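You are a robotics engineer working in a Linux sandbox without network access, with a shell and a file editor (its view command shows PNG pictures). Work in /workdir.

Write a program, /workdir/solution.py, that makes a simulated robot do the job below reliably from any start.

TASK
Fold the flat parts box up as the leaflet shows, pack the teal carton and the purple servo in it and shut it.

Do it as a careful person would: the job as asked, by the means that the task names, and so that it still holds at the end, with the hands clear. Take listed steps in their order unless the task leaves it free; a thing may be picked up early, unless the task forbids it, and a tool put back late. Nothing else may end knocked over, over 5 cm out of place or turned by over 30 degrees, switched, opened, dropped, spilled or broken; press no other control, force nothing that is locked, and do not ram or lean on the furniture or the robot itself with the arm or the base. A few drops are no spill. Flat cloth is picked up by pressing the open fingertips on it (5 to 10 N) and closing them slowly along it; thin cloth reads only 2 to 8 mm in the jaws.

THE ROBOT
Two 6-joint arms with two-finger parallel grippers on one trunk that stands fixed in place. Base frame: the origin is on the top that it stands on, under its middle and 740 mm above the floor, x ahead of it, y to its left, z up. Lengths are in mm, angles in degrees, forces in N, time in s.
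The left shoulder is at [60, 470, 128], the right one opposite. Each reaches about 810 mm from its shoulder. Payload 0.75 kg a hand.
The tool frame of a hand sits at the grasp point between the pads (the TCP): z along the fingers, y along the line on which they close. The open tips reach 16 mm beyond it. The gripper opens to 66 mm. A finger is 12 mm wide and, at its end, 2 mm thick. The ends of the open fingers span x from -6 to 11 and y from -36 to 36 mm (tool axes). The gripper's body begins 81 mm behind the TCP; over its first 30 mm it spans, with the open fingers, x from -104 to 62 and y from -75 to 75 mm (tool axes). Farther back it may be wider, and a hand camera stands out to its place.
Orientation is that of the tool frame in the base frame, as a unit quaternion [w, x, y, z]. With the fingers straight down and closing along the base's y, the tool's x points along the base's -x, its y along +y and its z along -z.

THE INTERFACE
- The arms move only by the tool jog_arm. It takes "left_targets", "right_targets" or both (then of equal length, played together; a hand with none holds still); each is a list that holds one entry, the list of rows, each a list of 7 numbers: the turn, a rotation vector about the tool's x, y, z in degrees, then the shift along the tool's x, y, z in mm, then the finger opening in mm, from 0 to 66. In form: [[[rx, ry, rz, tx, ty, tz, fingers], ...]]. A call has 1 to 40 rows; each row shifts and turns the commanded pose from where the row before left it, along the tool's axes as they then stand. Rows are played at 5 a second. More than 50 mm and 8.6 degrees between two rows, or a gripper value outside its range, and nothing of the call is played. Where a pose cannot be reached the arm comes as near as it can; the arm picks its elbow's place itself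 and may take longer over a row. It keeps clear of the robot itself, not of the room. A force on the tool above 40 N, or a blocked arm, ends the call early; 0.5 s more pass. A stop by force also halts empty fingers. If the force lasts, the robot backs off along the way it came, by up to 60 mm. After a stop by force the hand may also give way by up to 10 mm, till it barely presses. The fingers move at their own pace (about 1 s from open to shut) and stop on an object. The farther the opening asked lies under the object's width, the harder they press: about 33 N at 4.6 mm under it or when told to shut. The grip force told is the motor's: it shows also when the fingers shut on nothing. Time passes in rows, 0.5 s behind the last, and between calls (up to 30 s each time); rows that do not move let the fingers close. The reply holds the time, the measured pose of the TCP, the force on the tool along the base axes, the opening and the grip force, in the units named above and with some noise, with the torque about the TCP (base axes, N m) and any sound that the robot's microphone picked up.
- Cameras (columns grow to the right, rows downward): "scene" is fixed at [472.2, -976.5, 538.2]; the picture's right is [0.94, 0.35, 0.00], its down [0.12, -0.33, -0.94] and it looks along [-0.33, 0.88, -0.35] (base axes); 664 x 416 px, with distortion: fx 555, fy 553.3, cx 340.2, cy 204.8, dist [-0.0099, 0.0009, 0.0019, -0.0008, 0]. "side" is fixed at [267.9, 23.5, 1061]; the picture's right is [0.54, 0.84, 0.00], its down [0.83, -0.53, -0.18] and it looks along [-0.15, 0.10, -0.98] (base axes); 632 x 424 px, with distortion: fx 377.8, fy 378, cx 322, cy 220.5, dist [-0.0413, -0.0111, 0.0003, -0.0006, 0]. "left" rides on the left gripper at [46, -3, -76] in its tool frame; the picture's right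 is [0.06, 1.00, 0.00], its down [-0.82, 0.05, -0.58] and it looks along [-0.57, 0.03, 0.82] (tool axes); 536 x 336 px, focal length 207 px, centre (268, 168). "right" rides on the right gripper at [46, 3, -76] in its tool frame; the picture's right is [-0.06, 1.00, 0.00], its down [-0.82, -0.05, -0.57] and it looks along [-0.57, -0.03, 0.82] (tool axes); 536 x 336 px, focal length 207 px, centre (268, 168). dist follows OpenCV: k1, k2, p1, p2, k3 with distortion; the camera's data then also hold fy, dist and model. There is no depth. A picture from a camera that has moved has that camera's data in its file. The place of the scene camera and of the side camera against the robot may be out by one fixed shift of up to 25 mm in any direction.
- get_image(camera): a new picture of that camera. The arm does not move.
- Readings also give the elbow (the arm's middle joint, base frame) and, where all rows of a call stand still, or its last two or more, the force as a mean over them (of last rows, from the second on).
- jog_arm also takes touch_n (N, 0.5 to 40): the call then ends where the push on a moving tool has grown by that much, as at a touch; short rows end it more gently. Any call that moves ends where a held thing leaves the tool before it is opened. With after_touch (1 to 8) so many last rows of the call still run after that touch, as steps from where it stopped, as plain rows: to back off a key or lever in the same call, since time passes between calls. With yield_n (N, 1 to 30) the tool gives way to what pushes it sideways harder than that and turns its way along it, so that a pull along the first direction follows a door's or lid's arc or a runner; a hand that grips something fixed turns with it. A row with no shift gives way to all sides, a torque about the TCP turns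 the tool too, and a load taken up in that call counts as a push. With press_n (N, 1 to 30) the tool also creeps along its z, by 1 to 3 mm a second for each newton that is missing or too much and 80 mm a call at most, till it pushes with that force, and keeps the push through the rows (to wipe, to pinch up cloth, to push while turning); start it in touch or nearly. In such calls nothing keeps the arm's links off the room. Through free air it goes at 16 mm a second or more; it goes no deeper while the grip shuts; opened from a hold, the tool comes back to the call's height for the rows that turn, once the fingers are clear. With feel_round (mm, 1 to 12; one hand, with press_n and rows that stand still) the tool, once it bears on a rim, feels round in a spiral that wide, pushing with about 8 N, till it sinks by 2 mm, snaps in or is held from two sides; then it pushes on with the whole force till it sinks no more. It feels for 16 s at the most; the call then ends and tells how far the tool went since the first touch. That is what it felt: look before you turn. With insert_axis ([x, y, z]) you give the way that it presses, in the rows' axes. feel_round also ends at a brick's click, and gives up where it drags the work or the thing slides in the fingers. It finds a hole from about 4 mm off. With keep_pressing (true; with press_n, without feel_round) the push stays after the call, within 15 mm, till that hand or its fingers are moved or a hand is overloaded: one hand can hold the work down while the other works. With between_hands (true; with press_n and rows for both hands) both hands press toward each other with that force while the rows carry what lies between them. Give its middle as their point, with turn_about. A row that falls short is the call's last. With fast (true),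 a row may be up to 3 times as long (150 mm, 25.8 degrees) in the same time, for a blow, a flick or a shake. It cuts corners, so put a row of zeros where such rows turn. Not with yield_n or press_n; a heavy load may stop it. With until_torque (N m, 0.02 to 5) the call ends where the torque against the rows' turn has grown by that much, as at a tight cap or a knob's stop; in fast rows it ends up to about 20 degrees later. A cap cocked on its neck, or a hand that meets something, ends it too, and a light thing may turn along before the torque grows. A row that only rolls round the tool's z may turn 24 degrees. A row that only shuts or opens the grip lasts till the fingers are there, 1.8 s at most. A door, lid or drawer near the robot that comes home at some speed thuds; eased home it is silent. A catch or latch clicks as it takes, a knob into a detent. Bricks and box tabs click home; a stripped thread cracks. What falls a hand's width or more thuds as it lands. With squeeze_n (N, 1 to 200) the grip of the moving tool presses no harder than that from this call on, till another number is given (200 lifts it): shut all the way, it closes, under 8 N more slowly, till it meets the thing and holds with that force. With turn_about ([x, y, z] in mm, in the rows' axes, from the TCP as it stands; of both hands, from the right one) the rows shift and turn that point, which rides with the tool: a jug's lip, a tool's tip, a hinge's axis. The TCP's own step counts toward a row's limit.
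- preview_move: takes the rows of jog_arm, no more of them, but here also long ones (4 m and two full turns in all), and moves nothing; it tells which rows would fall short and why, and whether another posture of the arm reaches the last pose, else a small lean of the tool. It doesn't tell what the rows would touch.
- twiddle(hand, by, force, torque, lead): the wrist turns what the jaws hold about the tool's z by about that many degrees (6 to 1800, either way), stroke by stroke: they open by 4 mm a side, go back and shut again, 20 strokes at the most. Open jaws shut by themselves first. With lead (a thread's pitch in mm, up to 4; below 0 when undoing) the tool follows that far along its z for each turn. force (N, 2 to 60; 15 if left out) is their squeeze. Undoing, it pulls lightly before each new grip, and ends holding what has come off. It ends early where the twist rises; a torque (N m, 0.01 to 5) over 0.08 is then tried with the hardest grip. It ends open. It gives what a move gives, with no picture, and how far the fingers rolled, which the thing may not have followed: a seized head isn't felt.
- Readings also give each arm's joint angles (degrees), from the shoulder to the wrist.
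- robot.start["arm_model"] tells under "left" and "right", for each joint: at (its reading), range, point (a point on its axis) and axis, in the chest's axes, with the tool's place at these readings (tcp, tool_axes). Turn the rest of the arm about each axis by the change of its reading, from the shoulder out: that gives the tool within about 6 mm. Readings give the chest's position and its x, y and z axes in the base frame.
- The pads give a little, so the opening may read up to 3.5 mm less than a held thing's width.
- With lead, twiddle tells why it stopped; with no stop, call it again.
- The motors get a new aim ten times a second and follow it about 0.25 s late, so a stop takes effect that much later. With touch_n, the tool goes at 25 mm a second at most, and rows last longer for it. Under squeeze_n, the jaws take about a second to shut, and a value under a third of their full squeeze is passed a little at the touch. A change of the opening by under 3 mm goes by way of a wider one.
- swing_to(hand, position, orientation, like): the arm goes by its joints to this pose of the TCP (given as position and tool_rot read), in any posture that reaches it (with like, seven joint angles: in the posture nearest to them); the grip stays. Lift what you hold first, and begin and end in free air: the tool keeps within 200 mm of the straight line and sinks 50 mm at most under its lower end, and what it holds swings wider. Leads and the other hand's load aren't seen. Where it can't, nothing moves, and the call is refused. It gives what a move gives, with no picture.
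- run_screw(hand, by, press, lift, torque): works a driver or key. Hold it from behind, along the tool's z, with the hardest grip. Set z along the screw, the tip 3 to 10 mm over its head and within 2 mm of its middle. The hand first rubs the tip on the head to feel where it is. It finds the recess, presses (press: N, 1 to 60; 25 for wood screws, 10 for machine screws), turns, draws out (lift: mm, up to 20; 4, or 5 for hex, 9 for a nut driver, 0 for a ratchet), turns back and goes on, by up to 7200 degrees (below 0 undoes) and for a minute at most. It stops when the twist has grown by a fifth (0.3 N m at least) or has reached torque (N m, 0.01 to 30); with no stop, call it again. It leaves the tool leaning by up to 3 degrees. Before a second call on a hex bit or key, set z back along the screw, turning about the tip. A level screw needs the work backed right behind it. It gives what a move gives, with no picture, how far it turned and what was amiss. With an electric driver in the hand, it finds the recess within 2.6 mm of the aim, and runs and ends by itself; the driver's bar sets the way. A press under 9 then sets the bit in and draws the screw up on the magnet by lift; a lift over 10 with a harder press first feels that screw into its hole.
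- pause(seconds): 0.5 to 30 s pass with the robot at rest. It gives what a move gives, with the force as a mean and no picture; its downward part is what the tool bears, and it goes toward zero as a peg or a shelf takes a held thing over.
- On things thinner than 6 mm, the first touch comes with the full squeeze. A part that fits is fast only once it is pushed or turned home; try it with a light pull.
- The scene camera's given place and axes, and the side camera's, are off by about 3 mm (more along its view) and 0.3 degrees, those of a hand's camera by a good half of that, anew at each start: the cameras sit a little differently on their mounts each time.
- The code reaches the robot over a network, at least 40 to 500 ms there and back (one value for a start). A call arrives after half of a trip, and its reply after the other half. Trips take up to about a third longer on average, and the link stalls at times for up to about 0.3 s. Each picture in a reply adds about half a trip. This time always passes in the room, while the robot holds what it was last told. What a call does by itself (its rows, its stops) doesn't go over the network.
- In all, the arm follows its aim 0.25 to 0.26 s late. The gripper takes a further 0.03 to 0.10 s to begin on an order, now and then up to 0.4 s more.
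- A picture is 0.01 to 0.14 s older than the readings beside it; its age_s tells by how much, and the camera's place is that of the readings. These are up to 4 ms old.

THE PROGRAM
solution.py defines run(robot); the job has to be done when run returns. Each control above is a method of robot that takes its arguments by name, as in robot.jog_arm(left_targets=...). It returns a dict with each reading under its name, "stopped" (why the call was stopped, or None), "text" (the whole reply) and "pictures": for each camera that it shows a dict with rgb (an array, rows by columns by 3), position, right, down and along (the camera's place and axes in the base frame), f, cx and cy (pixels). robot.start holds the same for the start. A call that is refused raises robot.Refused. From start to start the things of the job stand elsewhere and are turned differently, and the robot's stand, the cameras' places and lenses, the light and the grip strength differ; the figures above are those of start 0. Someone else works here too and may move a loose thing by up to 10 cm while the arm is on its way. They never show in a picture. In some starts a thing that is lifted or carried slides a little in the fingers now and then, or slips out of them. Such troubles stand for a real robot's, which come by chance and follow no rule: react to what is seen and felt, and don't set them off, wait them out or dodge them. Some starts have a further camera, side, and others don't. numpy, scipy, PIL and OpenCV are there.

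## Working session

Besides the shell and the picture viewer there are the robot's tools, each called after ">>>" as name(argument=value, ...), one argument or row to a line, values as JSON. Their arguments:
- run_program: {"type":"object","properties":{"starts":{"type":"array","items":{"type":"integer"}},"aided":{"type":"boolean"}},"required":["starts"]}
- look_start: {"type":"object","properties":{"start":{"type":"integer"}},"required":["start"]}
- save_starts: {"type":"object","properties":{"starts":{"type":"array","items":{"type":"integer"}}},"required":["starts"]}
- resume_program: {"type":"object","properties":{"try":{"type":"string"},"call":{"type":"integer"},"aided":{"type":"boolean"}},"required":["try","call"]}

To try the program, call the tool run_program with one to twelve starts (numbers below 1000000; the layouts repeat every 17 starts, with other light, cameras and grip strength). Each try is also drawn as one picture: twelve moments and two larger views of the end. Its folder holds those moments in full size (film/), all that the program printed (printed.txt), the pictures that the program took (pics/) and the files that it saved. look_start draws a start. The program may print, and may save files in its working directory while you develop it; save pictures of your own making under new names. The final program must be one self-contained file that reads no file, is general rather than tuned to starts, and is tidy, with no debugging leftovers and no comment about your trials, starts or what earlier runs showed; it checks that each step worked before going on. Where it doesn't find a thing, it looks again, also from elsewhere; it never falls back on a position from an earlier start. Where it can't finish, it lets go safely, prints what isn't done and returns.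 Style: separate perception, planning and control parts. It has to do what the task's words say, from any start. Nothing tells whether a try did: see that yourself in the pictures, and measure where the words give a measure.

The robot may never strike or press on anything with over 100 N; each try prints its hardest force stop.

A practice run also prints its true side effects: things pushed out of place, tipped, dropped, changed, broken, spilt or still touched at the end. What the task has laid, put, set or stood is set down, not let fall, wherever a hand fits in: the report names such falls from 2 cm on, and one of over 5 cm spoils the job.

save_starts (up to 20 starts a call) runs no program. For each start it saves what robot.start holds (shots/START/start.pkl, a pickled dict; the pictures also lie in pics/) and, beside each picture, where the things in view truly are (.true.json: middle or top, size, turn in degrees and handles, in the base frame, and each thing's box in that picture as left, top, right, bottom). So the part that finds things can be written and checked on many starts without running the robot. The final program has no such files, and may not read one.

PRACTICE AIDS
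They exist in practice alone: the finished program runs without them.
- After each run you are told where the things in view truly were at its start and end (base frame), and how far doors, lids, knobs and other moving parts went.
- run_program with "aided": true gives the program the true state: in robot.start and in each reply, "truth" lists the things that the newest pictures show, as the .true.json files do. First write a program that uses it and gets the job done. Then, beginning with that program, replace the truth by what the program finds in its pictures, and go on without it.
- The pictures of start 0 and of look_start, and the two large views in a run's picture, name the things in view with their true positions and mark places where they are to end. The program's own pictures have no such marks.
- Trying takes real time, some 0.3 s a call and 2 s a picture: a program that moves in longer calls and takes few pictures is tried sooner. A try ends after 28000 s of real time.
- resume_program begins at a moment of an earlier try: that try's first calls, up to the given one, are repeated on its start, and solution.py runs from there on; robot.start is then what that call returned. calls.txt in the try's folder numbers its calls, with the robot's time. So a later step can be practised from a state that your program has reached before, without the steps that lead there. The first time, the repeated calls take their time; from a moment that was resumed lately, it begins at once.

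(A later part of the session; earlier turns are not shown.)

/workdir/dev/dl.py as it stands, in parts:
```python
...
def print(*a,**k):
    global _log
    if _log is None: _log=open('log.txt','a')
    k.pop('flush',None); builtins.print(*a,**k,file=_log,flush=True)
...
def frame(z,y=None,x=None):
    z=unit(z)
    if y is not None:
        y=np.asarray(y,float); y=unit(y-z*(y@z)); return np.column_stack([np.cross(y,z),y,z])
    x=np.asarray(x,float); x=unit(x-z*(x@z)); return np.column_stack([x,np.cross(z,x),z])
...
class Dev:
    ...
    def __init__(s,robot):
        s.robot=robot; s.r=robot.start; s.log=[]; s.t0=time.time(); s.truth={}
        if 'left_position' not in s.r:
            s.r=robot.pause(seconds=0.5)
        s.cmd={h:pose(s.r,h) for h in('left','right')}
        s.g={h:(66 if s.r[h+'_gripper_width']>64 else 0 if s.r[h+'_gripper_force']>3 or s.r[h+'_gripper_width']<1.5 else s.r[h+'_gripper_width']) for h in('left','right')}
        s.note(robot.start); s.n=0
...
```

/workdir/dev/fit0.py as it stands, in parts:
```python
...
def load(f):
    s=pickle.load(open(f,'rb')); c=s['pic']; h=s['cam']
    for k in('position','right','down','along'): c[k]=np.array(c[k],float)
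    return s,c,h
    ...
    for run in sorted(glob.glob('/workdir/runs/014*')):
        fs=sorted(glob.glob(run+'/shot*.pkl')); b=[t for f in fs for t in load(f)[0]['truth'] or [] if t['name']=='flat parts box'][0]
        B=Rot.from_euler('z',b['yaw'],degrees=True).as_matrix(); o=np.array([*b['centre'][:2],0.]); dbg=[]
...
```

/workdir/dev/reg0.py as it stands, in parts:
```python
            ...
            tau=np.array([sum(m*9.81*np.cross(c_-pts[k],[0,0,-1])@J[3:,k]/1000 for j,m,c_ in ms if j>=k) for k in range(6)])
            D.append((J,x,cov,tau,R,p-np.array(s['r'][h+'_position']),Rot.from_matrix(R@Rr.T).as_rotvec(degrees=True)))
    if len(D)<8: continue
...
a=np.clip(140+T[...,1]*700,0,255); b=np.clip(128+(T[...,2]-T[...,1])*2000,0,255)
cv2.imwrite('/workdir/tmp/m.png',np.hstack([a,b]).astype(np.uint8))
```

```bash
mkdir -p /workdir/src; cd /workdir/src; cat > a_geometry.py <<'E'
"""Fold the flat parts box, pack the teal carton and the purple servo, and shut the lid.

Parts: geometry, box model, perception, control, planning.
Lengths are in mm, angles in degrees, forces in N.
"""
from collections import namedtuple

import cv2
import numpy as np
from scipy.ndimage import gaussian_filter1d, minimum_filter1d
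from scipy.spatial.transform import Rotation

# ======================================================================================
# Geometry
# ======================================================================================

X, Y, Z = np.eye(3)
HANDS = ("left", "right")
TIP = 15.5  # from the TCP to the fingertips
OPEN = 66.0


class Unfinished(Exception):
    """A step of the job cannot be done."""


def vec(*values):
    return np.array(values, float)


def norm(v):
    return float(np.linalg.norm(v))


def unit(v):
    return np.asarray(v, float) / np.linalg.norm(v)


def sin(degrees):
    return np.sin(np.radians(degrees))


def cos(degrees):
    return np.cos(np.radians(degrees))


def wrap(degrees, period=360.0):
    return (degrees + period / 2) % period - period / 2


def turn(rotation_vector):
    """The rotation matrix of a rotation vector in degrees."""
    return cv2.Rodrigues(np.radians(np.asarray(rotation_vector, float)))[0]


def rotation_vector(matrix):
    return Rotation.from_matrix(matrix).as_rotvec(degrees=True)


class Frame(namedtuple("Frame", "axes origin")):
    """A rigid placement; calling it maps points from inside it to outside."""

    def __call__(self, points):
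        return np.asarray(points, float) @ self.axes.T + self.origin

    def inside(self, points):
        return (np.asarray(points, float) - self.origin) @ self.axes

    def carry(self, inner):
        return Frame(self.axes @ inner.axes, self(inner.origin))

    def relative(self, outer):
        return Frame(self.axes.T @ outer.axes, self.inside(outer.origin))


def tool_frame(reading, hand):
    w, x, y, z = reading[hand + "_tool_rot"]
    return Frame(Rotation.from_quat([x, y, z, w]).as_matrix(), vec(*reading[hand + "_position"]))


E
cat > b_model.py <<'E'
# ======================================================================================
# Box model
#
# Box frame: origin on the table under the middle of the floor, X to the right side,
# Y towards the lid, Z up. Outlines are those of the flat blank.
# ======================================================================================

BOARD = 3.0
SIDE_X, WALL_Y, EAR_Y = 91.5, 81.5, 78.2
WALL = 58.5
SIDE_EDGE, INNER_EDGE = 150.0, 202.0
LID_Y, FLAP_Y, WING_X = 139.5, 292.3, 86.0

# The outline starts and ends on the hinge; `cut` lists which of its edges are free.
Panel = namedtuple("Panel", "parent outward hinge outline cut")


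def build_panels():
    def across(parent, sign, near, far, widths, cut):
        a, b = widths
        outline = [(-a, sign * near), (-b, sign * far), (b, sign * far), (a, sign * near)]
        return Panel(parent, sign * Y, near, outline, cut)

    panels = {"floor": across(None, 1, -WALL_Y, WALL_Y, (SIDE_X, SIDE_X), ())}
    for s in (-1, 1):
        side = [(SIDE_X, -EAR_Y), (SIDE_EDGE, -EAR_Y), (SIDE_EDGE, EAR_Y), (SIDE_X, EAR_Y)]
        panels["side", s] = Panel("floor", s * X, SIDE_X, [(s * x, y) for x, y in side], (1,))
        for t in (-1, 1):
            ear = [(93.5, EAR_Y), (93.5, 137), (138, 137), (148.5, 117), (148.5, EAR_Y)]
            outline = [(s * x, t * y) for x, y in ear]
            panels["ear", s, t] = Panel(("side", s), t * Y, EAR_Y, outline, range(4))
    panels["front"] = across("floor", -1, WALL_Y, 140, (SIDE_X, SIDE_X), (0, 2))
    panels["top"] = across("front", -1, 140, 146.6, (88, 88), ())
    panels["inner"] = across("top", -1, 146.6, INNER_EDGE, (88, 86), range(3))
    panels["back"] = across("floor", 1, WALL_Y, LID_Y, (SIDE_X, SIDE_X), (0, 2))
    panels["lid"] = across("back", 1, LID_Y, FLAP_Y, (WING_X, WING_X), ())
    panels["flap"] = across("lid", 1, FLAP_Y, 341, (82, 71), range(3))
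    for s in (-1, 1):
        wing = [(WING_X, 144), (104, 152), (123, 174), (136, 200), (136, 266), (WING_X, 284)]
        panels["wing", s] = Panel("lid", s * X, WING_X, [(s * x, y) for x, y in wing], range(5))
    return panels


PANELS = build_panels()
NAMES = list(PANELS)


def panel_frames(angles):
    """Where each panel lies in the box frame, for a list of fold angles in NAMES order."""
    frames = {}
    for (name, panel), angle in zip(PANELS.items(), angles):
        pivot = panel.outward * panel.hinge + Z * BOARD / 2
        axes = turn(angle * vec(panel.outward[1], -panel.outward[0], 0))
        fold = Frame(axes, pivot - axes @ pivot)
        frames[name] = frames[panel.parent].carry(fold) if panel.parent else fold
    return frames


def family(name):
    """The indices of a panel and of all that hang on it."""
    members = [NAMES.index(name)]
    for child, panel in PANELS.items():
        if panel.parent == name:
            members += family(child)
    return members


def build_edges(spacing=12.0):
    """Short pieces of all creases and cut edges: middle, span, outward, panel, is-crease."""
    pieces = []
    for index, panel in enumerate(PANELS.values()):
        corners = np.array([(x, y, BOARD / 2) for x, y in panel.outline])
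        lines = [(corners[i], corners[i + 1], False) for i in panel.cut]
        if panel.parent:
            lines.append((corners[-1], corners[0], True))
        for a, b, crease in lines:
            count = max(1, round(norm(b - a) / spacing))
            outward = unit(np.cross(b - a, Z))
            outward *= np.sign(outward @ (a - corners.mean(0)))
            for i in range(count):
                pieces.append((a + (b - a) * (i + 0.5) / count, (b - a) / count, outward,
                               index, crease))
    columns = [np.array(column) for column in zip(*pieces)]
    return namedtuple("Edges", "middle span outward panel crease")(*columns)


EDGES = build_edges()


def hidden_by_panels(points, eye, frames):
    """Which points (box frame) lie behind some panel, seen from the eye."""
    hidden = np.zeros(len(points), bool)
    for name, panel in PANELS.items():
        start, ends = frames[name].inside(eye), frames[name].inside(points)
        height, heights = start[2] - BOARD / 2, ends[:, 2] - BOARD / 2
        behind = heights * np.sign(height) < -BOARD / 2 - 1
        if not behind.any():
            continue
        share = height / (height - heights[behind])
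        hits = start[:2] + share[:, None] * (ends[behind, :2] - start[:2])
        corners = np.array(panel.outline)
        sides, offsets = np.roll(corners, -1, 0) - corners, hits[:, None] - corners
        cross = sides[:, 0] * offsets[..., 1] - sides[:, 1] * offsets[..., 0]
        hidden[behind] |= (cross > 0).all(1) | (cross < 0).all(1)
    return hidden


E
cat > c_tracker.py <<'E'
# ======================================================================================
# Perception
# ======================================================================================


class Shot:
    """One picture of a hand camera, with the readings that belong to it."""

    def __init__(self, hand, picture, reading):
        self.hand = hand
        self.rgb = np.ascontiguousarray(picture["rgb"])
        self.focal, self.centre = picture["f"], vec(picture["cx"], picture["cy"])
        self.tool = tool_frame(reading, hand)
        axes = np.column_stack([picture[key] for key in ("right", "down", "along")])
        self.mount = self.tool.relative(Frame(axes, vec(*picture["position"])))
        logs = np.log(self.rgb.astype(np.float32) + 8)
        self.free = self.clear_of_fingers(reading[hand + "_gripper_width"])
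        red, blue = self.rgb[..., 0].astype(float), self.rgb[..., 2]
        dark = (red < 75) & (red < 1.5 * blue + 10)
        robot = cv2.dilate(cv2.morphologyEx(dark.astype(np.uint8), cv2.MORPH_OPEN,
                                            np.ones((7, 7))), np.ones((3, 3)))
        warm = (red > 1.15 * blue + 5) & self.free
        # Channels: brightness, greyness, usable, card-coloured.
        self.layers = np.dstack([logs[..., 1], logs[..., 2] - logs[..., 1],
                                 self.free & (robot == 0), warm]).astype(np.float32)

    def project(self, points):
        """Pixels of points given in the camera's frame."""
        return points[..., :2] / np.maximum(points[..., 2:], 1.0) * self.focal + self.centre

    def clear_of_fingers(self, opening):
        mask = np.ones(self.rgb.shape[:2], np.uint8)
        outline = [(-7, -1, 17), (-7, 5, 17), (-13, 30, -28), (-13, 90, -40), (20, 90, -68),
                   (20, -1, -68), (8, -1, 17)]
        for side in (-1, 1):
            corners = np.array(outline, float) + [0, opening / 2, 0]
            pixels = self.project(self.mount.inside(corners * [1, side, 1]))
            cv2.fillPoly(mask, [np.rint(pixels).astype(np.int32)], 0)
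        return mask > 0

    def sample(self, image, pixels):
        grid = np.clip(pixels - 0.5, -99, 999).astype(np.float32).reshape(len(pixels), -1, 2)
        values = cv2.remap(image, grid, None, cv2.INTER_LINEAR)
        return values.reshape(pixels.shape[:-1] + image.shape[2:])


Match = namedtuple("Match", "pieces pixels normals scale offsets strength usable")


class Tracker:
    """Kalman filter over the box's pose, its fold angles and each hand's pose error.

    It is corrected by matching the model's creases and cut edges to a picture.
    """

    BOX = np.arange(6)  # x, y, z, pitch, roll, yaw
    ERROR = {"left": np.arange(6, 12), "right": np.arange(12, 18)}
    FOLDS = 18

    def __init__(self):
        self.state = np.zeros(self.FOLDS + len(NAMES))
        spread = [0.05] * 6 + [6, 6, 6, 2.5, 2.5, 3] * 2 + [0.05] * len(NAMES)
        self.covariance = np.diag(np.square(spread))
        self.random = np.random.default_rng(0)

    # ---- what is believed

    def box(self, state=None):
        x, y, z, pitch, roll, yaw = (self.state if state is None else state)[self.BOX]
        return Frame(turn(yaw * Z) @ turn([pitch, roll, 0]), vec(x, y, z))

    def angle(self, name):
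        return self.state[self.FOLDS + NAMES.index(name)]

    def panel(self, name):
        """The frame that maps flat-blank coordinates of a panel into the box frame."""
        return panel_frames(self.state[self.FOLDS:])[name]

    def true_tool(self, hand, read, state=None):
        error = (self.state if state is None else state)[self.ERROR[hand]]
        return Frame(turn(error[3:]) @ read.axes, read.origin + error[:3])

    def read_tool(self, hand, true):
        error = self.state[self.ERROR[hand]]
        return Frame(turn(error[3:]).T @ true.axes, true.origin - error[:3])

    def camera(self, shot, state=None):
        return self.true_tool(shot.hand, shot.tool, state).carry(shot.mount)

    # ---- what the robot's own actions change

    def assume(self, index, value, spread):
        self.state[index] = value
        self.covariance[index, :] = self.covariance[:, index] = 0
        self.covariance[index, index] = np.square(spread)

    def expect(self, name, angle, spread):
        self.assume(self.FOLDS + NAMES.index(name), angle, spread)

    def place_box(self, x, y, yaw, spread, yaw_spread):
        self.assume([0, 1, 5], (x, y, yaw), (spread, spread, yaw_spread))

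    def loosen(self, index, spread):
        self.covariance[index, index] += np.square(spread)

    def loosen_box(self, spread, yaw_spread):
        self.loosen([0, 1, 5], (spread, spread, yaw_spread))

    def loosen_hand(self, hand, shift, turned):
        index = self.ERROR[hand]
        wanted = np.repeat([2 + 0.008 * shift + 0.02 * turned, 0.4 + 0.012 * turned], 3)
        room = np.square([7, 7, 7, 2.5, 2.5, 3]) - self.covariance[index, index]
        self.covariance[index, index] += np.clip(room, 0, np.square(wanted))

    # ---- matching

    def lines(self, shot, state, pieces):
        """The chosen edge pieces in the box frame, and the camera there."""
        frames = panel_frames(state[self.FOLDS:])
        camera = self.box(state).relative(self.camera(shot, state))
        panel = EDGES.panel[pieces]
        axes = np.array([frame.axes for frame in frames.values()])[panel]
        origins = np.array([frame.origin for frame in frames.values()])[panel]
        middle, span, outward = (np.einsum("nij,nj->ni", axes, column[pieces])
                                 for column in EDGES[:3])
        middle += origins
        sight, face = camera.origin - middle, axes[:, :, 2]
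        on_face = EDGES.crease[pieces] | ((sight * outward).sum(1) < 0)
        middle += face * (np.sign((sight * face).sum(1)) * on_face * BOARD / 2)[:, None]
        return middle, span, outward, camera, frames

    def match(self, shot, state, pieces, reach):
        """How much the picture looks like each piece, at offsets across it (in pixels)."""
        middle, span, outward, camera, frames = self.lines(shot, state, pieces)
        pixels = shot.project(camera.inside(middle))
        along = shot.project(camera.inside(middle + span / 2)) - shot.project(
            camera.inside(middle - span / 2))
        length = np.linalg.norm(along, axis=1)
        normals = along[:, ::-1] * [1, -1] / (length[:, None] + 1e-9)
        gain = ((shot.project(camera.inside(middle + outward)) - pixels) * normals).sum(1)
        normals *= np.where(gain < 0, -1, 1)[:, None]
        depth = camera.inside(middle)[:, 2]
        size = vec(*shot.rgb.shape[1::-1])
        keep = (depth > 30) & (length > 2) & (np.abs(pixels - size / 2) < size / 2 + reach).all(1)
        keep[keep] = ~hidden_by_panels(middle[keep], camera.origin, frames)
        if not keep.any():
            return None
        pieces, pixels, normals, along = pieces[keep], pixels[keep], normals[keep], along[keep]
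        scale = shot.focal / depth[keep]

        offsets = np.arange(-reach - 7, reach + 7.1, 0.5)
        taps = np.linspace(-0.45, 0.45, 7)
        values = shot.sample(shot.layers, pixels[:, None, None]
                             + normals[:, None, None] * offsets[:, None, None]
                             + along[:, None, None] * taps[:, None])
        usable = minimum_filter1d(values[..., 2].min(2), 11, axis=1) > 0.5
        light, grey, _, warm = np.moveaxis(values.mean(2), -1, 0)

        def derivative(profile, width, order):
            centred = profile - profile.mean(1, keepdims=True)
            return gaussian_filter1d(centred, 2 * width, 1, order, truncate=5) * (2 * width) ** order

        thin, wide = derivative(light, 1.1, 2), derivative(light, 2.2, 2)
        step = np.abs(derivative(light, 1.2, 1))
        close = (scale > 1.2)[:, None]
        groove = np.where(close, wide, derivative(light, 1.4, 2)) - 0.35 * step
        lying = ((middle[keep, 2] < 5) & (np.abs(outward[keep, 2]) < 0.2))[:, None]
        folded = (np.abs(state[self.FOLDS + EDGES.panel[pieces]]) > 20)[:, None]
        crease = np.where(folded, np.maximum(groove / 0.025, step / 0.05), groove / 0.012)
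        flat_cut = np.maximum(-derivative(grey, 1.2, 1) / 0.015, (thin - 0.35 * step) / 0.04)
        raised_cut = np.maximum(np.where(close, wide, thin) / 0.06, step / 0.09)
        strength = np.where(EDGES.crease[pieces, None], crease,
                            np.where(lying, flat_cut, raised_cut))
        on_card = np.maximum(np.roll(warm, 8, 1), np.roll(warm, -8, 1)) > 0.5
        strength = np.tanh(strength).clip(0) * on_card * usable
        return Match(pieces, pixels, normals, scale, offsets, strength, usable)

    def jacobian(self, shot, state, found, index):
        def across(trial):
            middle, _, _, camera, _ = self.lines(shot, trial, found.pieces)
            return (shot.project(camera.inside(middle)) * found.normals).sum(1)

        here, steps = across(state), np.eye(len(state))[index] * 0.01
        return np.column_stack([(across(state + step) - here) / 0.01 for step in steps]).clip(-40, 40)

    def search_pose(self, shot, state, pieces):
        """Cross-entropy search over the box's and the hand's pose, coarse to fine."""
        index = np.r_[self.BOX, self.ERROR[shot.hand]]
        prior = self.covariance[np.ix_(index, index)]
        information = np.linalg.inv(prior)
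        state = state.copy()
        for reach, share in ((32, 1.5), (20, 0.4), (10, 0.08), (5, 0.01)):
            found = self.match(shot, state, pieces, reach)
            if found is None:
                break
            jacobian = self.jacobian(shot, state, found, index)
            expected = np.median(np.sqrt(((jacobian @ prior) * jacobian).sum(1) * share))
            mean, spread = np.zeros(len(index)), prior * share
            rows = np.arange(len(jacobian))
            evidence = found.strength - 0.15 * found.usable
            for k in range(7):
                width = max(0.5, min(expected / 3, reach / 7) * 0.75 ** k)
                smooth = gaussian_filter1d(evidence, 2 * width, 1) * np.sqrt(width + 0.5)
                trials = mean + self.random.standard_normal((1200, len(index))) @ np.linalg.cholesky(spread).T
                trials[0] = mean
                columns = np.rint((trials @ jacobian.T - found.offsets[0]) * 2).astype(int)
                away = trials + (state - self.state)[index]
                scores = smooth[rows, columns.clip(0, len(found.offsets) - 1)].sum(1)
                scores -= 0.25 * ((away @ information) * away).sum(1)
                best = trials[np.argsort(-scores)[:60]]
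                mean, spread = best.mean(0), np.cov(best.T) * 1.3 + prior * 1e-5
            state[index] += mean
        return state

    @staticmethod
    def peaks(found, slack=0.0):
        """For each piece: the offset and strength of its best match nearby, and if it shows."""
        tolerance = (1.0 + 1.2 * found.scale + slack)[:, None]
        weighted = found.strength * np.exp(-0.5 * (found.offsets / tolerance) ** 2)
        columns = weighted.argmax(1)
        return found.offsets[columns], weighted.max(1), found.usable[:, len(found.offsets) // 2]

    def evidence(self, shot, state, pieces):
        found = self.match(shot, state, pieces, 4)
        if found is None:
            return 0.0, 0
        _, strength, shows = self.peaks(found)
        return float((strength - 0.42)[shows].sum()), int(shows.sum())

    def fold_evidence(self, shot, name, angles, state=None):
        """How well a panel's cut edges match the picture at each of these fold angles."""
        trial = (self.state if state is None else state).copy()
        members = family(name)
        own_hinge = EDGES.crease & (EDGES.panel == members[0])
        pieces = np.flatnonzero(np.isin(EDGES.panel, members) & ~own_hinge)
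        scores = []
        for angle in angles:
            trial[self.FOLDS + members[0]] = angle
            scores.append(self.evidence(shot, trial, pieces)[0])
        return np.array(scores)

    def search_folds(self, shot, state, names):
        state = state.copy()
        for name in names:
            index = self.FOLDS + NAMES.index(name)
            spread = np.sqrt(self.covariance[index, index])
            step = 1.0 if name in ("back", "lid", "front") else 2.0
            angles = self.state[index] + step * np.arange(-int(3 * spread / step), 3 * spread / step)
            scores = self.fold_evidence(shot, name, angles, state)
            state[index] = angles[np.argmax(scores - 0.4 * ((angles - self.state[index]) / spread) ** 2)]
        return state

    def refine(self, shot, state):
        """Iterated Kalman correction from the pieces that match; the filter stays as it is."""
        everything, covariance = np.arange(len(EDGES.panel)), self.covariance
        index = np.r_[self.BOX, self.ERROR[shot.hand], self.FOLDS + 1:len(state)]
        for slack in (1.0, 0.0):
            found = self.match(shot, state, everything, 6)
            if found is None:
                break
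            offsets, strength, _ = self.peaks(found, slack)
            good = strength > 0.35
            if good.sum() < 6:
                break
            jacobian = np.zeros((good.sum(), len(state)))
            jacobian[:, index] = self.jacobian(shot, state, found, index)[good]
            noise = np.diag(((0.8 + 1.2 * found.scale[good]) / strength[good]) ** 2)
            cross = self.covariance @ jacobian.T
            gain = np.linalg.solve(jacobian @ cross + noise, cross.T).T
            state = self.state + gain @ (offsets[good] + jacobian @ (state - self.state))
            covariance = self.covariance - gain @ cross.T
        return state, (covariance + covariance.T) / 2

    def fit(self, shot):
        """The best explanation of a picture: its score, pieces in view, state and covariance."""
        spreads = np.sqrt(np.diag(self.covariance))[self.FOLDS:]
        unsure = [name for name, spread in zip(NAMES, spreads) if spread > 2.5]
        swinging = [member for name in unsure for member in family(name)]
        own_hinge = EDGES.crease & np.isin(
            EDGES.panel, [NAMES.index(name) for name in unsure
                          if NAMES.index(PANELS[name].parent) not in swinging])
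        state = self.search_pose(shot, self.state,
                                 np.flatnonzero(~np.isin(EDGES.panel, swinging) | own_hinge))
        state, covariance = self.refine(shot, self.search_folds(shot, state, unsure))
        score, count = self.evidence(shot, state, np.arange(len(EDGES.panel)))
        return score, count, state, covariance

    def correct(self, shot):
        """Take in a picture; tells whether the box was recognised in it."""
        best = None
        for _ in range(3):
            result = self.fit(shot)
            best = result if best is None or result[0] > best[0] else best
            if best[0] > 0.2 * best[1] and best[1] >= 20:
                break
        score, count, state, covariance = best
        self.quality = (score, count)
        if count < 15 or score < 0.08 * count:
            return False
        self.state, self.covariance = state, covariance
        return True


E
cd ../dev; cat > lib.py <<'E'
import glob,pickle,sys,time,os
os.environ['OPENBLAS_NUM_THREADS']='1'
exec(compile(''.join(open(f).read() for f in sorted(glob.glob('/workdir/src/[a-z]_*.py'))),'/workdir/tmp/built.py','exec'))
open('/workdir/tmp/built.py','w').write(''.join(open(f).read() for f in sorted(glob.glob('/workdir/src/[a-z]_*.py'))))
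np.set_printoptions(precision=1,suppress=True,linewidth=200)
TN={'front wall':'front','wall top':'top','inner wall':'inner','back wall':'back','lid':'lid','lid flap':'flap'}
for s_,w_ in((-1,'left'),(1,'right')):
    TN[w_+' side']=('side',s_); TN[w_+' lid wing']=('wing',s_); TN[w_+' front ear']=('ear',s_,-1); TN[w_+' back ear']=('ear',s_,1)
def short(n): return n if isinstance(n,str) else n[0][0]+''.join('+' if a>0 else '-' for a in n[1:])
def truth_of(tr):
    b=None; a={}
    for t in tr or []:
        n=t['name'].replace('flat parts box','').strip()
        if n=='': b=t
        elif n in TN: a[TN[n]]=t['now']
    return b,a
def overlay(T,shot,state=None,k=2):
    st=T.state if state is None else state
    im=cv2.resize(shot.rgb[...,::-1],None,fx=k,fy=k); f=T.match(shot,st,np.arange(len(EDGES.panel)),4)
    cs,_=cv2.findContours(cv2.resize((~shot.free).astype(np.uint8),None,fx=k,fy=k),cv2.RETR_LIST,cv2.CHAIN_APPROX_SIMPLE); cv2.drawContours(im,cs,-1,(255,128,0),1)
    if f:
        o,s,v=T.peaks(f)
        for p,a,b in zip(f.pixels,s,v):
            if b: cv2.circle(im,tuple((p*k).astype(int)),3,(0,200,0) if a>.42 else(0,0,255),-1)
    return im
def sheet(ims,cols=3,W=600,name='/workdir/tmp/m.png'):
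    ims=[cv2.resize(a,(W,int(W*ims[0].shape[0]/ims[0].shape[1])),interpolation=cv2.INTER_AREA) for a in ims]
    while len(ims)%cols: ims.append(ims[0]*0)
    cv2.imwrite(name,np.vstack([np.hstack(ims[i:i+cols]) for i in range(0,len(ims),cols)]))
E
cat > t1.py <<'E'
from lib import *
ims=[]
for f in sorted(glob.glob('/workdir/runs/011*/shot*right.pkl'))[:9]+sorted(glob.glob('/workdir/runs/015*/shot*right.pkl')):
    s=pickle.load(open(f,'rb')); b,a=truth_of(s['truth'])
    if b is None: continue
    T=Tracker(); T.place_box(b['centre'][0]+4,b['centre'][1]-4,b['yaw']+1,6,2)
    for n,v in a.items():
        if v>5: T.expect(n,v+8,8)
    sh=Shot(s['cam'],s['pic'],s['r']); t=time.time(); ok=T.correct(sh)
    print(f[14:17],f[-13:-10],ok,np.array(T.quality),T.state[T.ERROR['right']],[(short(n),v,round(T.angle(n),1)) for n,v in a.items() if v>5],'%.1fs'%(time.time()-t))
    ims.append(overlay(T,sh))
sheet([ims[i] for i in(0,1,3,5,9,10,11,16,17)])
E
python3 t1.py | sed 's/np.float64//'
```

```text
011 001 True [ 45.9 108. ] [ 1.5  2.2 -4.6  0.7 -2.  -2.3] [] 0.5s
011 002 True [39.9 93. ] [ 0.8  2.5 -6.3  0.9 -1.7 -2.3] [] 0.4s
011 003 True [ 46.7 109. ] [ 1.7  2.6 -5.2  0.6 -2.  -2.4] [] 0.5s
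011 004 True [31.5 78. ] [ 0.9  2.7 -5.3  0.6 -1.6 -2.1] [('s-', 130.9, (130.5))] 0.5s
011 005 True [31.2 78. ] [ 0.8  2.6 -5.2  0.6 -1.7 -2.1] [('s-', 131.7, (131.4))] 0.5s
011 006 True [ 44.1 104. ] [ 1.6  2.6 -5.9  0.6 -1.7 -2.3] [('s-', 76.7, (77.3))] 0.5s
011 007 True [28.7 77. ] [ 1.2  4.4 -6.   0.2 -1.4 -2.2] [('s-', 134.5, (133.5))] 0.5s
011 008 True [ 43. 103.] [ 1.6  2.2 -4.6  0.6 -1.9 -2.2] [('s-', 79.9, (80.3))] 0.5s
011 009 True [29.3 79. ] [ 0.5  3.3 -6.2  0.7 -1.4 -2.1] [('s-', 134.8, (134.2))] 0.5s
015 001 True [ 43.4 115. ] [-1.2  4.6 -2.8  2.  -0.2 -1.5] [] 0.5s
015 002 True [39.7 92. ] [ 0.9  2.3 -3.2  1.2 -2.  -2.5] [] 0.4s
015 003 True [21.7 53. ] [ 1.1  4.7 -4.6  0.1 -1.7 -1.9] [] 0.4s
015 004 True [29.9 65. ] [ 0.7  3.5 -3.9  0.7 -1.9 -2. ] [] 0.4s
015 005 True [ 47.1 107. ] [-4.9 -0.5 -6.1  2.7  1.9 -1.1] [] 0.3s
015 006 True [22.8 63. ] [-3.7  2.2 -5.8  2.3  1.9 -0.8] [] 0.4s
015 007 True [34.3 79. ] [-4.3  0.2 -5.3  2.3  2.1 -0.9] [] 0.4s
015 008 True [31. 65.] [-4.1  0.3 -3.2  1.3  2.  -0.9] [] 0.5s
015 009 True [29.4 77. ] [-3.6  0.9  0.5  1.7  0.4 -1.1] [] 0.4s
015 010 True [ 51.8 134. ] [-3.3  0.8 -2.7  2.9  1.4 -0.8] [] 0.5s
015 011 True [25.9 61. ] [ 3.   1.6 -0.6  1.7 -1.8 -2.3] [] 0.5s
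015 012 True [32.7 76. ] [ 2.2  1.8  1.6  1.8 -0.8 -2.1] [] 0.4s
015 013 True [ 50.5 126. ] [ 1.9  2.1 -0.6  2.5 -1.8 -2. ] [] 0.5s
```

View /workdir/tmp/m.png

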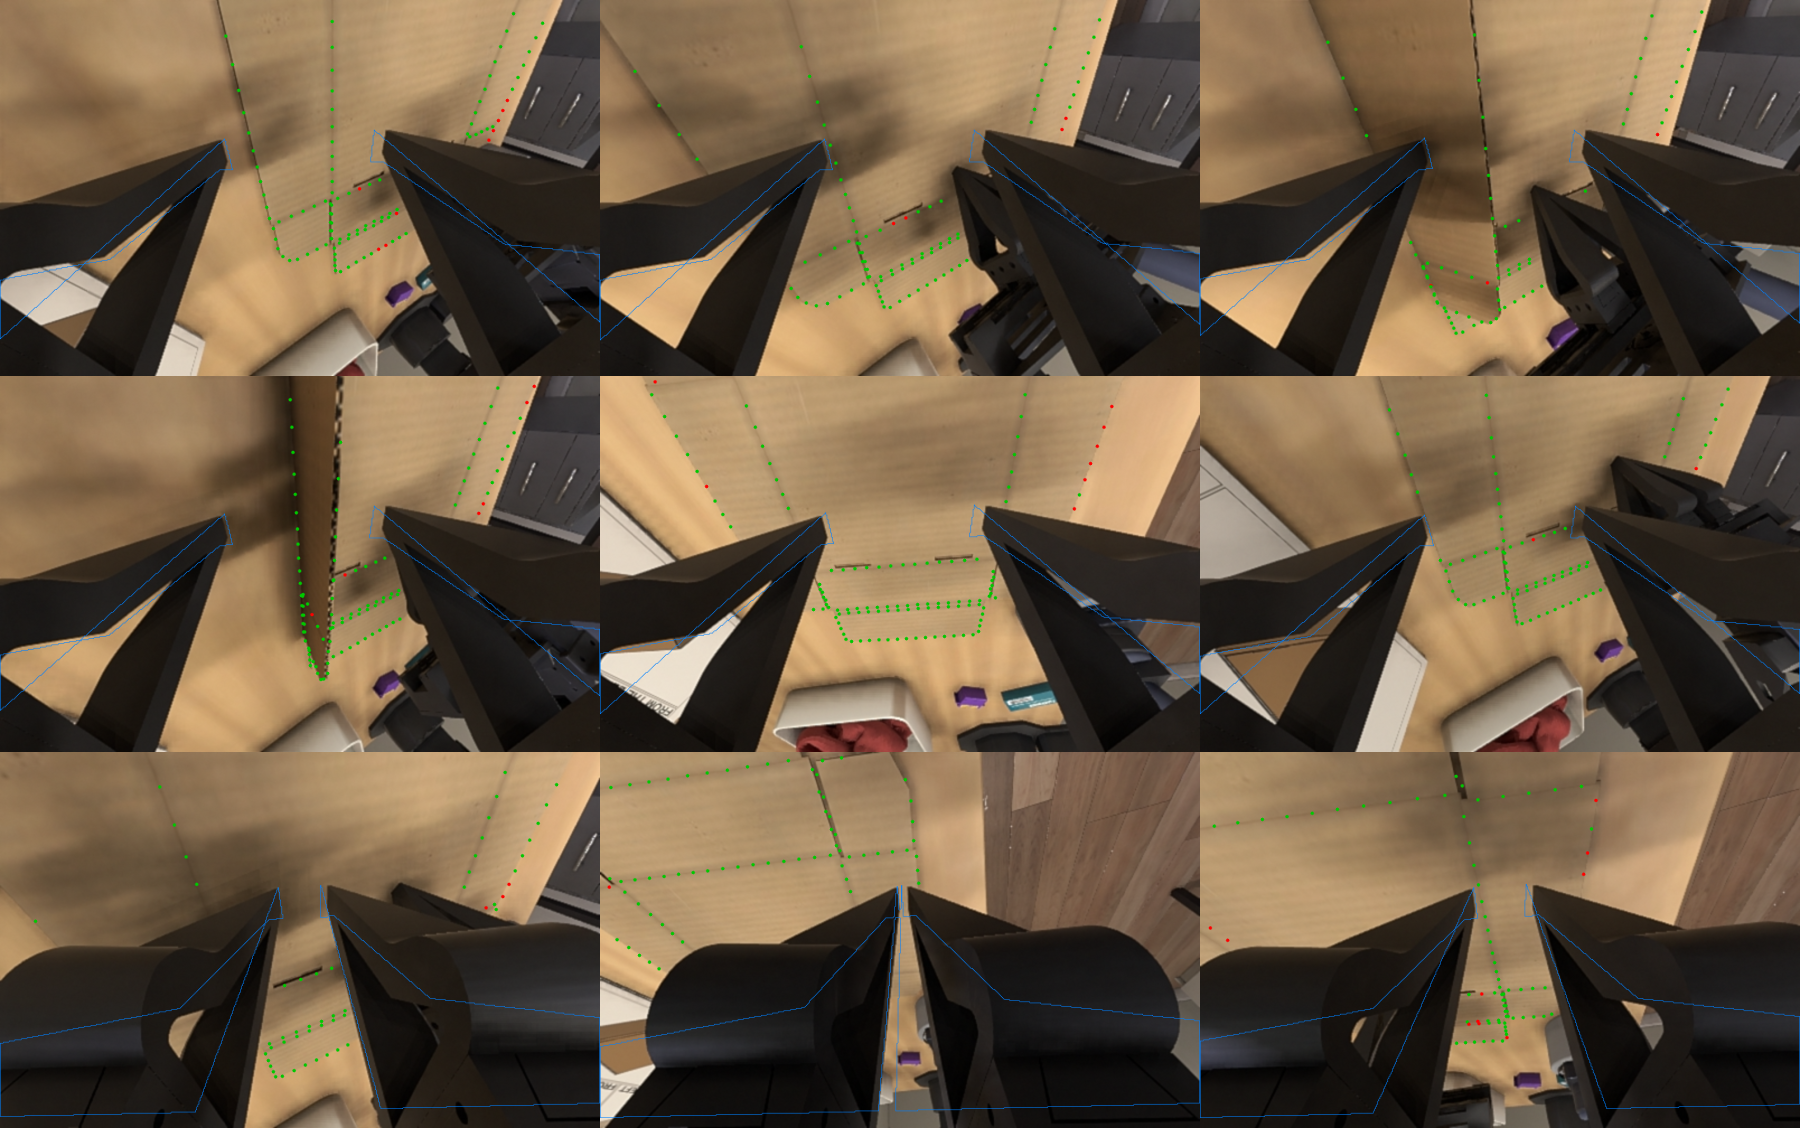

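```bash
cd /workdir/src; python3 - <<'E'
s=open('c_tracker.py').read()
s=s.replace("""[(-7, -1, 17), (-7, 5, 17), (-13, 30, -28), (-13, 90, -40), (20, 90, -68),
                   (20, -1, -68), (8, -1, 17)]""","""[(8, -1, 17), (8, 5, 17), (17, 32, -35), (17, 150, -35), (-20, 150, -68),
                   (-20, -1, -68), (-8, -1, 17)]""")
open('c_tracker.py','w').write(s)
E
cat > m_control.py <<'E'
# ======================================================================================
# Control
# ======================================================================================

# A true tool frame in the base frame and a finger opening; None keeps the one before.
Pose = namedtuple("Pose", "frame opening", defaults=(None, None))
STILL = Pose()


class Arms:
    """Moves the hands to true poses, allowing for the errors that the tracker has seen."""

    def __init__(self, robot, tracker, reading):
        self.robot, self.tracker, self.reading = robot, tracker, reading
        self.aim = {hand: tool_frame(reading, hand) for hand in HANDS}
        self.asked = {hand: OPEN for hand in HANDS}
        self.last_shot = dict(self.aim)

    def tool(self, hand):
        return self.tracker.true_tool(hand, tool_frame(self.reading, hand))

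    def goal(self, hand):
        return self.tracker.true_tool(hand, self.aim[hand])

    def opening(self, hand):
        return self.reading[hand + "_gripper_width"]

    def force(self, hand):
        return vec(*self.reading[hand + "_ft_force"])

    def rows(self, hand, poses, step, turn_step):
        """Rows that lead through the poses, and the aim and opening at their end."""
        here, opening, rows = self.aim[hand], self.asked[hand], []
        for pose in poses:
            there = here if pose.frame is None else self.tracker.read_tool(hand, pose.frame)
            wanted = opening if pose.opening is None else float(np.clip(pose.opening, 0, OPEN))
            shift, twist = there.origin - here.origin, rotation_vector(here.axes.T @ there.axes)
            count = int(max(1, np.ceil(norm(shift) / step), np.ceil(norm(twist) / turn_step)))
            for i in range(count):
                axes = here.axes @ turn(twist * i / count)
                rows.append([*map(float, twist / count), *map(float, shift @ axes / count), wanted])
            here, opening = there, wanted
        return rows, here, opening

    def move(self, hand, poses, step=40.0, turn_step=8.0, free=False, **options):
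        """Play the poses; tells whether the hand was neither stopped nor held short."""
        rows, aim, self.asked[hand] = self.rows(hand, poses, step, turn_step)
        for first in range(0, len(rows), 40):
            self.reading = self.robot.jog_arm(**{hand + "_targets": [rows[first:first + 40]]},
                                              **options)
            if self.reading["stopped"] or "out of reach" in self.reading["text"]:
                self.aim[hand] = tool_frame(self.reading, hand)
                return False
        lag = tool_frame(self.reading, hand).origin - aim.origin
        if "press_n" in options:
            axis = aim.axes @ options["insert_axis"]
            aim = Frame(aim.axes, aim.origin + axis * (lag @ axis + 4))
        elif free:
            aim = Frame(aim.axes, aim.origin + 0.4 * lag)
        self.aim[hand] = aim
        return True

    def settle(self, hand, pose, tolerance=2.5):
        """Go to a pose in free air and take out what the soft joints leave of the way."""
        done = self.move(hand, [pose], step=25)
        for _ in range(2):
            lag = self.tool(hand).origin - pose.frame.origin
            if not done or norm(lag) < tolerance:
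                break
            self.aim[hand] = Frame(self.aim[hand].axes, self.aim[hand].origin + 0.8 * lag)
            done = self.move(hand, [pose])
        return done

    def press(self, hand, newtons, poses, direction=-Z, **options):
        axis = self.goal(hand).axes.T @ unit(direction)
        return self.move(hand, poses, press_n=newtons, insert_axis=list(map(float, axis)), **options)

    def shifted(self, hand, shift, opening=None):
        goal = self.goal(hand)
        return Pose(Frame(goal.axes, goal.origin + shift), opening)

    def wait(self, seconds):
        self.reading = self.robot.pause(seconds=seconds)

    def shot(self, hand):
        now, before = tool_frame(self.reading, hand), self.last_shot[hand]
        self.tracker.loosen_hand(hand, norm(now.origin - before.origin),
                                 norm(rotation_vector(now.axes.T @ before.axes)))
        self.last_shot[hand] = now
        return Shot(hand, self.robot.get_image(camera=hand)["pictures"][hand], self.reading)


E
cat > p_plan.py <<'E'
# ======================================================================================
# Planning
# ======================================================================================


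class Job:
    """The steps of the job. The near hand is on the lid's side of the box, the far hand
    on the side of the front wall."""

    def __init__(self, robot, reading):
        self.tracker = Tracker()
        self.arms = Arms(robot, self.tracker, reading)
        self.near, self.far = HANDS
        self.lane = 1.0  # the sign of y on the near hand's half of the table

    # ---- poses in the box frame

    def axes(self, hand, lean_x=0.0, lean_y=0.0, roll=0.0):
        """Tool axes whose body leans towards +X and +Y; unrolled, it closes along X."""
        home = 1 if hand == self.near else -1
        upright = np.column_stack([home * Y, home * X, -Z])
        return turn([-lean_y, lean_x, 0]) @ turn(roll * Z) @ upright

    def at(self, tip, axes, opening, towards=None, frame=None):
        """The pose that has the fingertips at a point of the box frame: their middle, or
        the one finger that lies in the direction `towards`."""
        finger = 0 if towards is None else np.sign(axes[:, 1] @ towards)
        tool = Frame(axes, np.asarray(tip, float) - axes @ vec(0, finger * opening / 2, TIP))
        return Pose((frame or self.tracker.box()).carry(tool), opening)

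    def tip(self, hand, towards=None):
        tool = self.tracker.box().relative(self.arms.tool(hand))
        finger = 0 if towards is None else np.sign(tool.axes[:, 1] @ towards)
        return tool(vec(0, finger * self.arms.opening(hand) / 2, TIP))

    # ---- common moves

    def look(self, hand):
        shot = self.arms.shot(hand)
        return self.tracker.correct(shot)

    def travel(self, hand, pose, height=130.0):
        """Up, across and down to a pose."""
        here, there = self.arms.goal(hand), pose.frame
        height = max(height, there.origin[2])
        path = []
        if here.origin[2] < height - 5:
            path.append(Pose(Frame(here.axes, vec(*here.origin[:2], height))))
        path.append(Pose(Frame(there.axes, vec(*there.origin[:2], height)), pose.opening))
        return self.arms.move(hand, path + [pose, STILL], step=48, free=True)

    def lift(self, hand, height=130.0, opening=None):
        rise = max(0.0, height - self.arms.goal(hand).origin[2])
        self.arms.move(hand, [self.arms.shifted(hand, Z * min(rise, 20)),
                              self.arms.shifted(hand, Z * rise, opening)], step=25, free=True)

    def park(self, hand):
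        """Back to the hand's own end of the box, out of the other's way."""
        home = 1 if hand == self.near else -1
        self.travel(hand, self.at((0, 150 if home > 0 else -230, 150), self.axes(hand, 0, home * 10), OPEN))

    def hold(self, hand, x, y, lean_x=0.0, lean_y=0.0, opening=0.0, newtons=15):
        """Press the blank to the table and keep it so."""
        axes = self.axes(hand, lean_x, lean_y)
        self.travel(hand, self.at((x, y, 70), axes, OPEN))
        self.look(hand)
        self.arms.move(hand, [self.at((x, y, 50), axes, opening), self.at((x, y, 16), axes, opening)], step=20)
        self.arms.press(hand, newtons, [STILL] * 9, keep_pressing=True)
        self.tracker.loosen_box(6, 1.5)

    def slide_box(self, hand, goal, yaw, spot, lean_y=0.0):
        """Drag the box over the table under two open fingertips."""
        axes = self.axes(hand, 0, lean_y)
        for attempt in range(4):
            self.travel(hand, self.at((*spot, 100), axes, OPEN), height=100)
            self.look(hand)
            box = self.tracker.box()
            swing = wrap(yaw - self.tracker.state[5])
            if norm(box.origin[:2] - goal) < 8 and abs(swing) < 3:
                return
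            self.arms.settle(hand, self.at((*spot, 12), axes, OPEN), tolerance=4)
            start = self.arms.goal(hand)
            target = Frame(turn((yaw + np.clip(swing, -2, 2)) * Z), vec(*goal, 0)).carry(box.relative(start))
            shift = target.origin - start.origin
            target = Frame(target.axes, target.origin + shift * min(1.0, 9 / max(norm(shift), 1)))
            self.arms.press(hand, 8, [STILL] * 5 + [Pose(target)], step=8, turn_step=2)
            self.arms.aim[hand] = Frame(self.arms.aim[hand].axes, tool_frame(self.arms.reading, hand).origin)
            self.tracker.place_box(*goal, yaw - swing * 0.3, 8, 2 + abs(swing) * 0.3)
            self.lift(hand, 100)

    # ---- folding

    def fold_side(self, s):
        hand, name, y = self.near, ("side", s), -15

        def finger(x, z, lean=10, opening=OPEN):
            return self.at((s * x, y, z), self.axes(hand, s * lean), opening, s * X)

        def on_side(angle, lean, opening):
            return finger(SIDE_X + 44 * cos(angle) + 1.5 * sin(angle), 1.5 + 44 * sin(angle), lean, opening)

        for attempt in range(4):
            self.travel(hand, finger(SIDE_EDGE + 8, 45))
            self.look(hand)
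            self.arms.settle(hand, finger(SIDE_EDGE + 8, 9))
            z = self.tip(hand, s * X)[2]
            self.arms.press(hand, 3, [STILL] * 5 + [finger(SIDE_EDGE - 14, z)], step=4)
            z = self.tip(hand, s * X)[2]
            self.arms.move(hand, [finger(SIDE_EDGE - 18, z + 12), finger(SIDE_EDGE - 24, z + 26),
                                  finger(SIDE_EDGE - 28, z + 38)], step=5)
            self.tracker.loosen_box(5, 2)
            self.tracker.expect(name, 35, 13)
            self.look(hand)
            if self.tracker.angle(name) > 15:
                break
            self.tracker.expect(name, 0, 1)
        else:
            raise Unfinished("a side could not be lifted")
        self.arms.move(hand, [on_side(75, 15, 56), on_side(90, 20, 44), on_side(105, 25, 32),
                              on_side(120, 25, 22), on_side(134, 25, 20), on_side(148, 25, 20)], step=8)
        self.arms.wait(4)
        self.arms.move(hand, [on_side(110, 25, 20), on_side(80, 25, 24), finger(125, 55, 20, 40),
                              finger(135, 100, 15)], step=20)
        self.tracker.loosen_box(3, 1)
        self.tracker.expect(name, 80, 4)
        self.look(hand)

    def fold_ear(self, s, t, gap=24):
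        hand, name = self.near if t > 0 else self.far, ("ear", s, t)
        lean_y = 8 if t > 0 else -14

        def finger(x, y, opening, z=34):
            return self.at((s * x, t * y, z), self.axes(hand, 0, lean_y), opening, -s * X)

        self.travel(hand, finger(70, 112, OPEN, 85))
        self.look(hand)
        self.arms.move(hand, [finger(116, 112, 4, 85), STILL, STILL])
        self.arms.settle(hand, finger(116, 112, 4))
        self.arms.move(hand, [finger(100, 116, 4), finger(78, 111, 30), finger(63, 95, 46),
                              finger(59, 78, 46), finger(62, 62, 42), finger(68, 52, 35),
                              finger(102 - gap, 52, gap)], step=8)
        self.arms.wait(3)
        self.arms.move(hand, [finger(64, 56, 44), finger(56, 80, 54), finger(56, 92, 54),
                              finger(56, 100, OPEN, 100), STILL], step=20)
        self.tracker.loosen_box(2, 1)
        self.tracker.expect(name, 85, 10)
        self.tracker.expect(("side", s), 80, 3)
        self.look(hand)

    def prepare(self):
        self.slide_box(self.near, vec(145, self.lane * 175), 90 - self.lane * 90, (0, 40))

    def fold_sides(self):
        self.park(self.near)
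        self.hold(self.far, 0, -65, lean_y=-28, opening=OPEN, newtons=20)
        for s in (-1, 1):
            self.fold_side(s)
            self.park(self.near)

    def fold_back_ears(self):
        for s in (-1, 1):
            self.fold_ear(s, 1)

    def fold_front_ears(self):
        self.lift(self.far)
        self.park(self.far)
        self.hold(self.near, 0, 45, lean_y=30)
        for s in (-1, 1):
            self.fold_ear(s, -1)


E
cd ../dev; cat > hook.py <<'E'
exec(open('/workdir/dev/lib.py').read())
import builtins,copy
_lf=open('log.txt','a')
def log(*a): builtins.print(*a,file=_lf,flush=True)
def ii(v): return '('+' '.join('%.0f'%a for a in v)+')'
class Counter:
    def __init__(s,r,n=0): s.r=r; s.n=n; s.last=None; s.Refused=r.Refused; s.start=r.start
    def __getattr__(s,k):
        f=getattr(s.r,k)
        def g(**kw):
            s.n+=1; s.last=f(**kw); return s.last
        return g
G={'job':None,'k':0,'shot':None}
_move=Arms.move
def move(self,hand,poses,**kw):
    ok=_move(self,hand,poses,**kw); r=self.reading; j=G['job']
    fr=sys._getframe(1)
    while fr.f_code.co_name in('press',): fr=fr.f_back
    who=fr.f_code.co_name+str(fr.f_lineno)
    extra=[l[:110] for l in r['text'].split('\n') if not l.startswith(('time','left_','right_','chest','left joints','right joints','stopped in','stops so far'))]
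    quiet=fr.f_code.co_name in('travel','settle','lift')
    if not quiet or not ok or extra:
        B=j.tracker.box(); lag=(tool_frame(r,hand).origin-self.aim[hand].origin)@B.axes
        log(f"#{self.robot.n} {who} {'N' if hand==j.near else 'F'} {ii(j.tip(hand))} lag{ii(lag)} F{ii(self.force(hand)@B.axes)} g{self.opening(hand):.0f}", '' if ok else 'q'+ii(np.array(r[hand+'_joint angles'])[[0,1,3,4,5,6]]),(r['stopped'] or '')[:70],*extra)
    return ok
Arms.move=move
_shot=Arms.shot
def shot(self,hand):
    s=_shot(self,hand); G['k']+=1; r=self.robot.last; s.truth=r.get('truth'); s.k=G['k']
    pickle.dump(dict(cam=hand,pic=r['pictures'][hand],truth=s.truth,r={k:v for k,v in self.reading.items() if k not in('pictures','text')},prior=(self.tracker.state.copy(),self.tracker.covariance.copy())),open(f"shot{G['k']:03d}.pkl",'wb'))
    return s
Arms.shot=shot
_correct=Tracker.correct
def correct(self,s,*a,**k):
    ok=_correct(self,s,*a,**k); b,ang=truth_of(s.truth); st=self.state
    cv2.imwrite(f"ov{s.k:03d}.jpg",overlay(self,s))
    old=G.setdefault('ang',{}); txt=[]
    for n in NAMES[1:]:
        e=self.angle(n); t=ang.get(n)
        if t is None:
            if abs(e-old.get(n,0))>2.5: txt.append(f"{short(n)}~{e:.0f}"); old[n]=e
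        elif abs(t-old.get(n,0))>2.5 or abs(t-e)>4: txt.append(f"{short(n)}={t:.0f}/{e:.0f}"); old[n]=t
    log(f"  L{s.k}{s.hand[0]} {'' if ok else 'LOST'} {self.quality[0]:.0f}/{self.quality[1]} {ii(st[[0,1,5]])}",('T'+ii([*b['centre'][:2],b['yaw']])+(f" tilt{b['tilt']}" if b['tilt'] else '')) if b else '',*txt)
    return ok
Tracker.correct=correct
def peek(j,*cams):
    for c in cams:
        r=j.arms.robot.get_image(camera=c); b,ang=truth_of(r.get('truth'))
        log('  peek',c,b and (ii([*b['centre'],b['yaw']]),b['tilt']),*[f"{short(n)}={t:.0f}" for n,t in ang.items() if abs(t)>1])
def begin(robot,resume=None):
    if resume:
        d=pickle.load(open(glob.glob('/workdir/runs/'+resume[0]+'*')[0]+f'/state_{resume[1]}.pkl','rb'))
        c=Counter(robot,d['n']); r=c.pause(seconds=.5); j=Job(c,r); j.__dict__.update(d['job'])
        j.tracker.state,j.tracker.covariance=d['T']; j.arms.asked=d['asked']
        for h in HANDS: j.arms.aim[h]=Frame(*d['aim'][h])
    else:
        c=Counter(robot); j=Job(c,robot.start)
    G['job']=j; return j
def from_truth(j):
    b,_=truth_of(j.arms.robot.start['truth']); j.tracker.place_box(*b['centre'][:2],b['yaw'],4,2)
    j.lane=np.sign(b['centre'][1]); j.near,j.far=HANDS if j.lane>0 else HANDS[::-1]
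    j.travel(j.far,Pose(Frame(j.tracker.box().axes@j.axes(j.far),vec(200,-j.lane*200,260))),height=260)
def stages(j,*names):
    for n in names:
        a=j.arms; log(f"== {n} call {a.robot.n} t{a.reading['time']:.0f}")
        pickle.dump(dict(n=a.robot.n,job={k:v for k,v in j.__dict__.items() if k not in('arms','tracker')},T=(j.tracker.state,j.tracker.covariance),asked=a.asked,aim={h:tuple(a.aim[h]) for h in HANDS}),open(f'state_{n}.pkl','wb'))
        if n=='end': break
        try: getattr(j,n)()
        except Unfinished as e: log('UNFINISHED',e); break
E
cat > ov.py <<'E'
import sys,glob,cv2,numpy as np
run=sorted(glob.glob('/workdir/runs/%s*'%sys.argv[1]))[-1]; cols=int(sys.argv[3]) if len(sys.argv)>3 else 3; W=int(sys.argv[4]) if len(sys.argv)>4 else 520
ims=[]
for k in sys.argv[2].split(','):
    f=f'{run}/ov{int(k):03d}.jpg' if k.isdigit() else sorted(glob.glob(f'{run}/film/*'))[int(k[1:])] if k[0]=='f' else sorted(glob.glob(f'{run}/pics/*{"scene" if k[0]=="s" else "side"}.png'))[int(k[1:])]
    a=cv2.resize(cv2.imread(f),(W,int(W*.627)),interpolation=cv2.INTER_AREA); cv2.putText(a,k,(5,20),0,.6,(0,255,255),2); ims.append(a)
while len(ims)%cols: ims.append(ims[0]*0)
cv2.imwrite('/workdir/tmp/m.png',np.vstack([np.hstack(ims[i:i+cols]) for i in range(0,len(ims),cols)]))
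E
cat > ../solution.py <<'E'
exec(open('/workdir/dev/hook.py').read())
def run(robot):
    j=begin(robot); from_truth(j)
    stages(j,'prepare','fold_sides','fold_back_ears','fold_front_ears','end'); peek(j,'scene')
E
python3 -c "exec(open('lib.py').read())"
```

```text
(no output)
```

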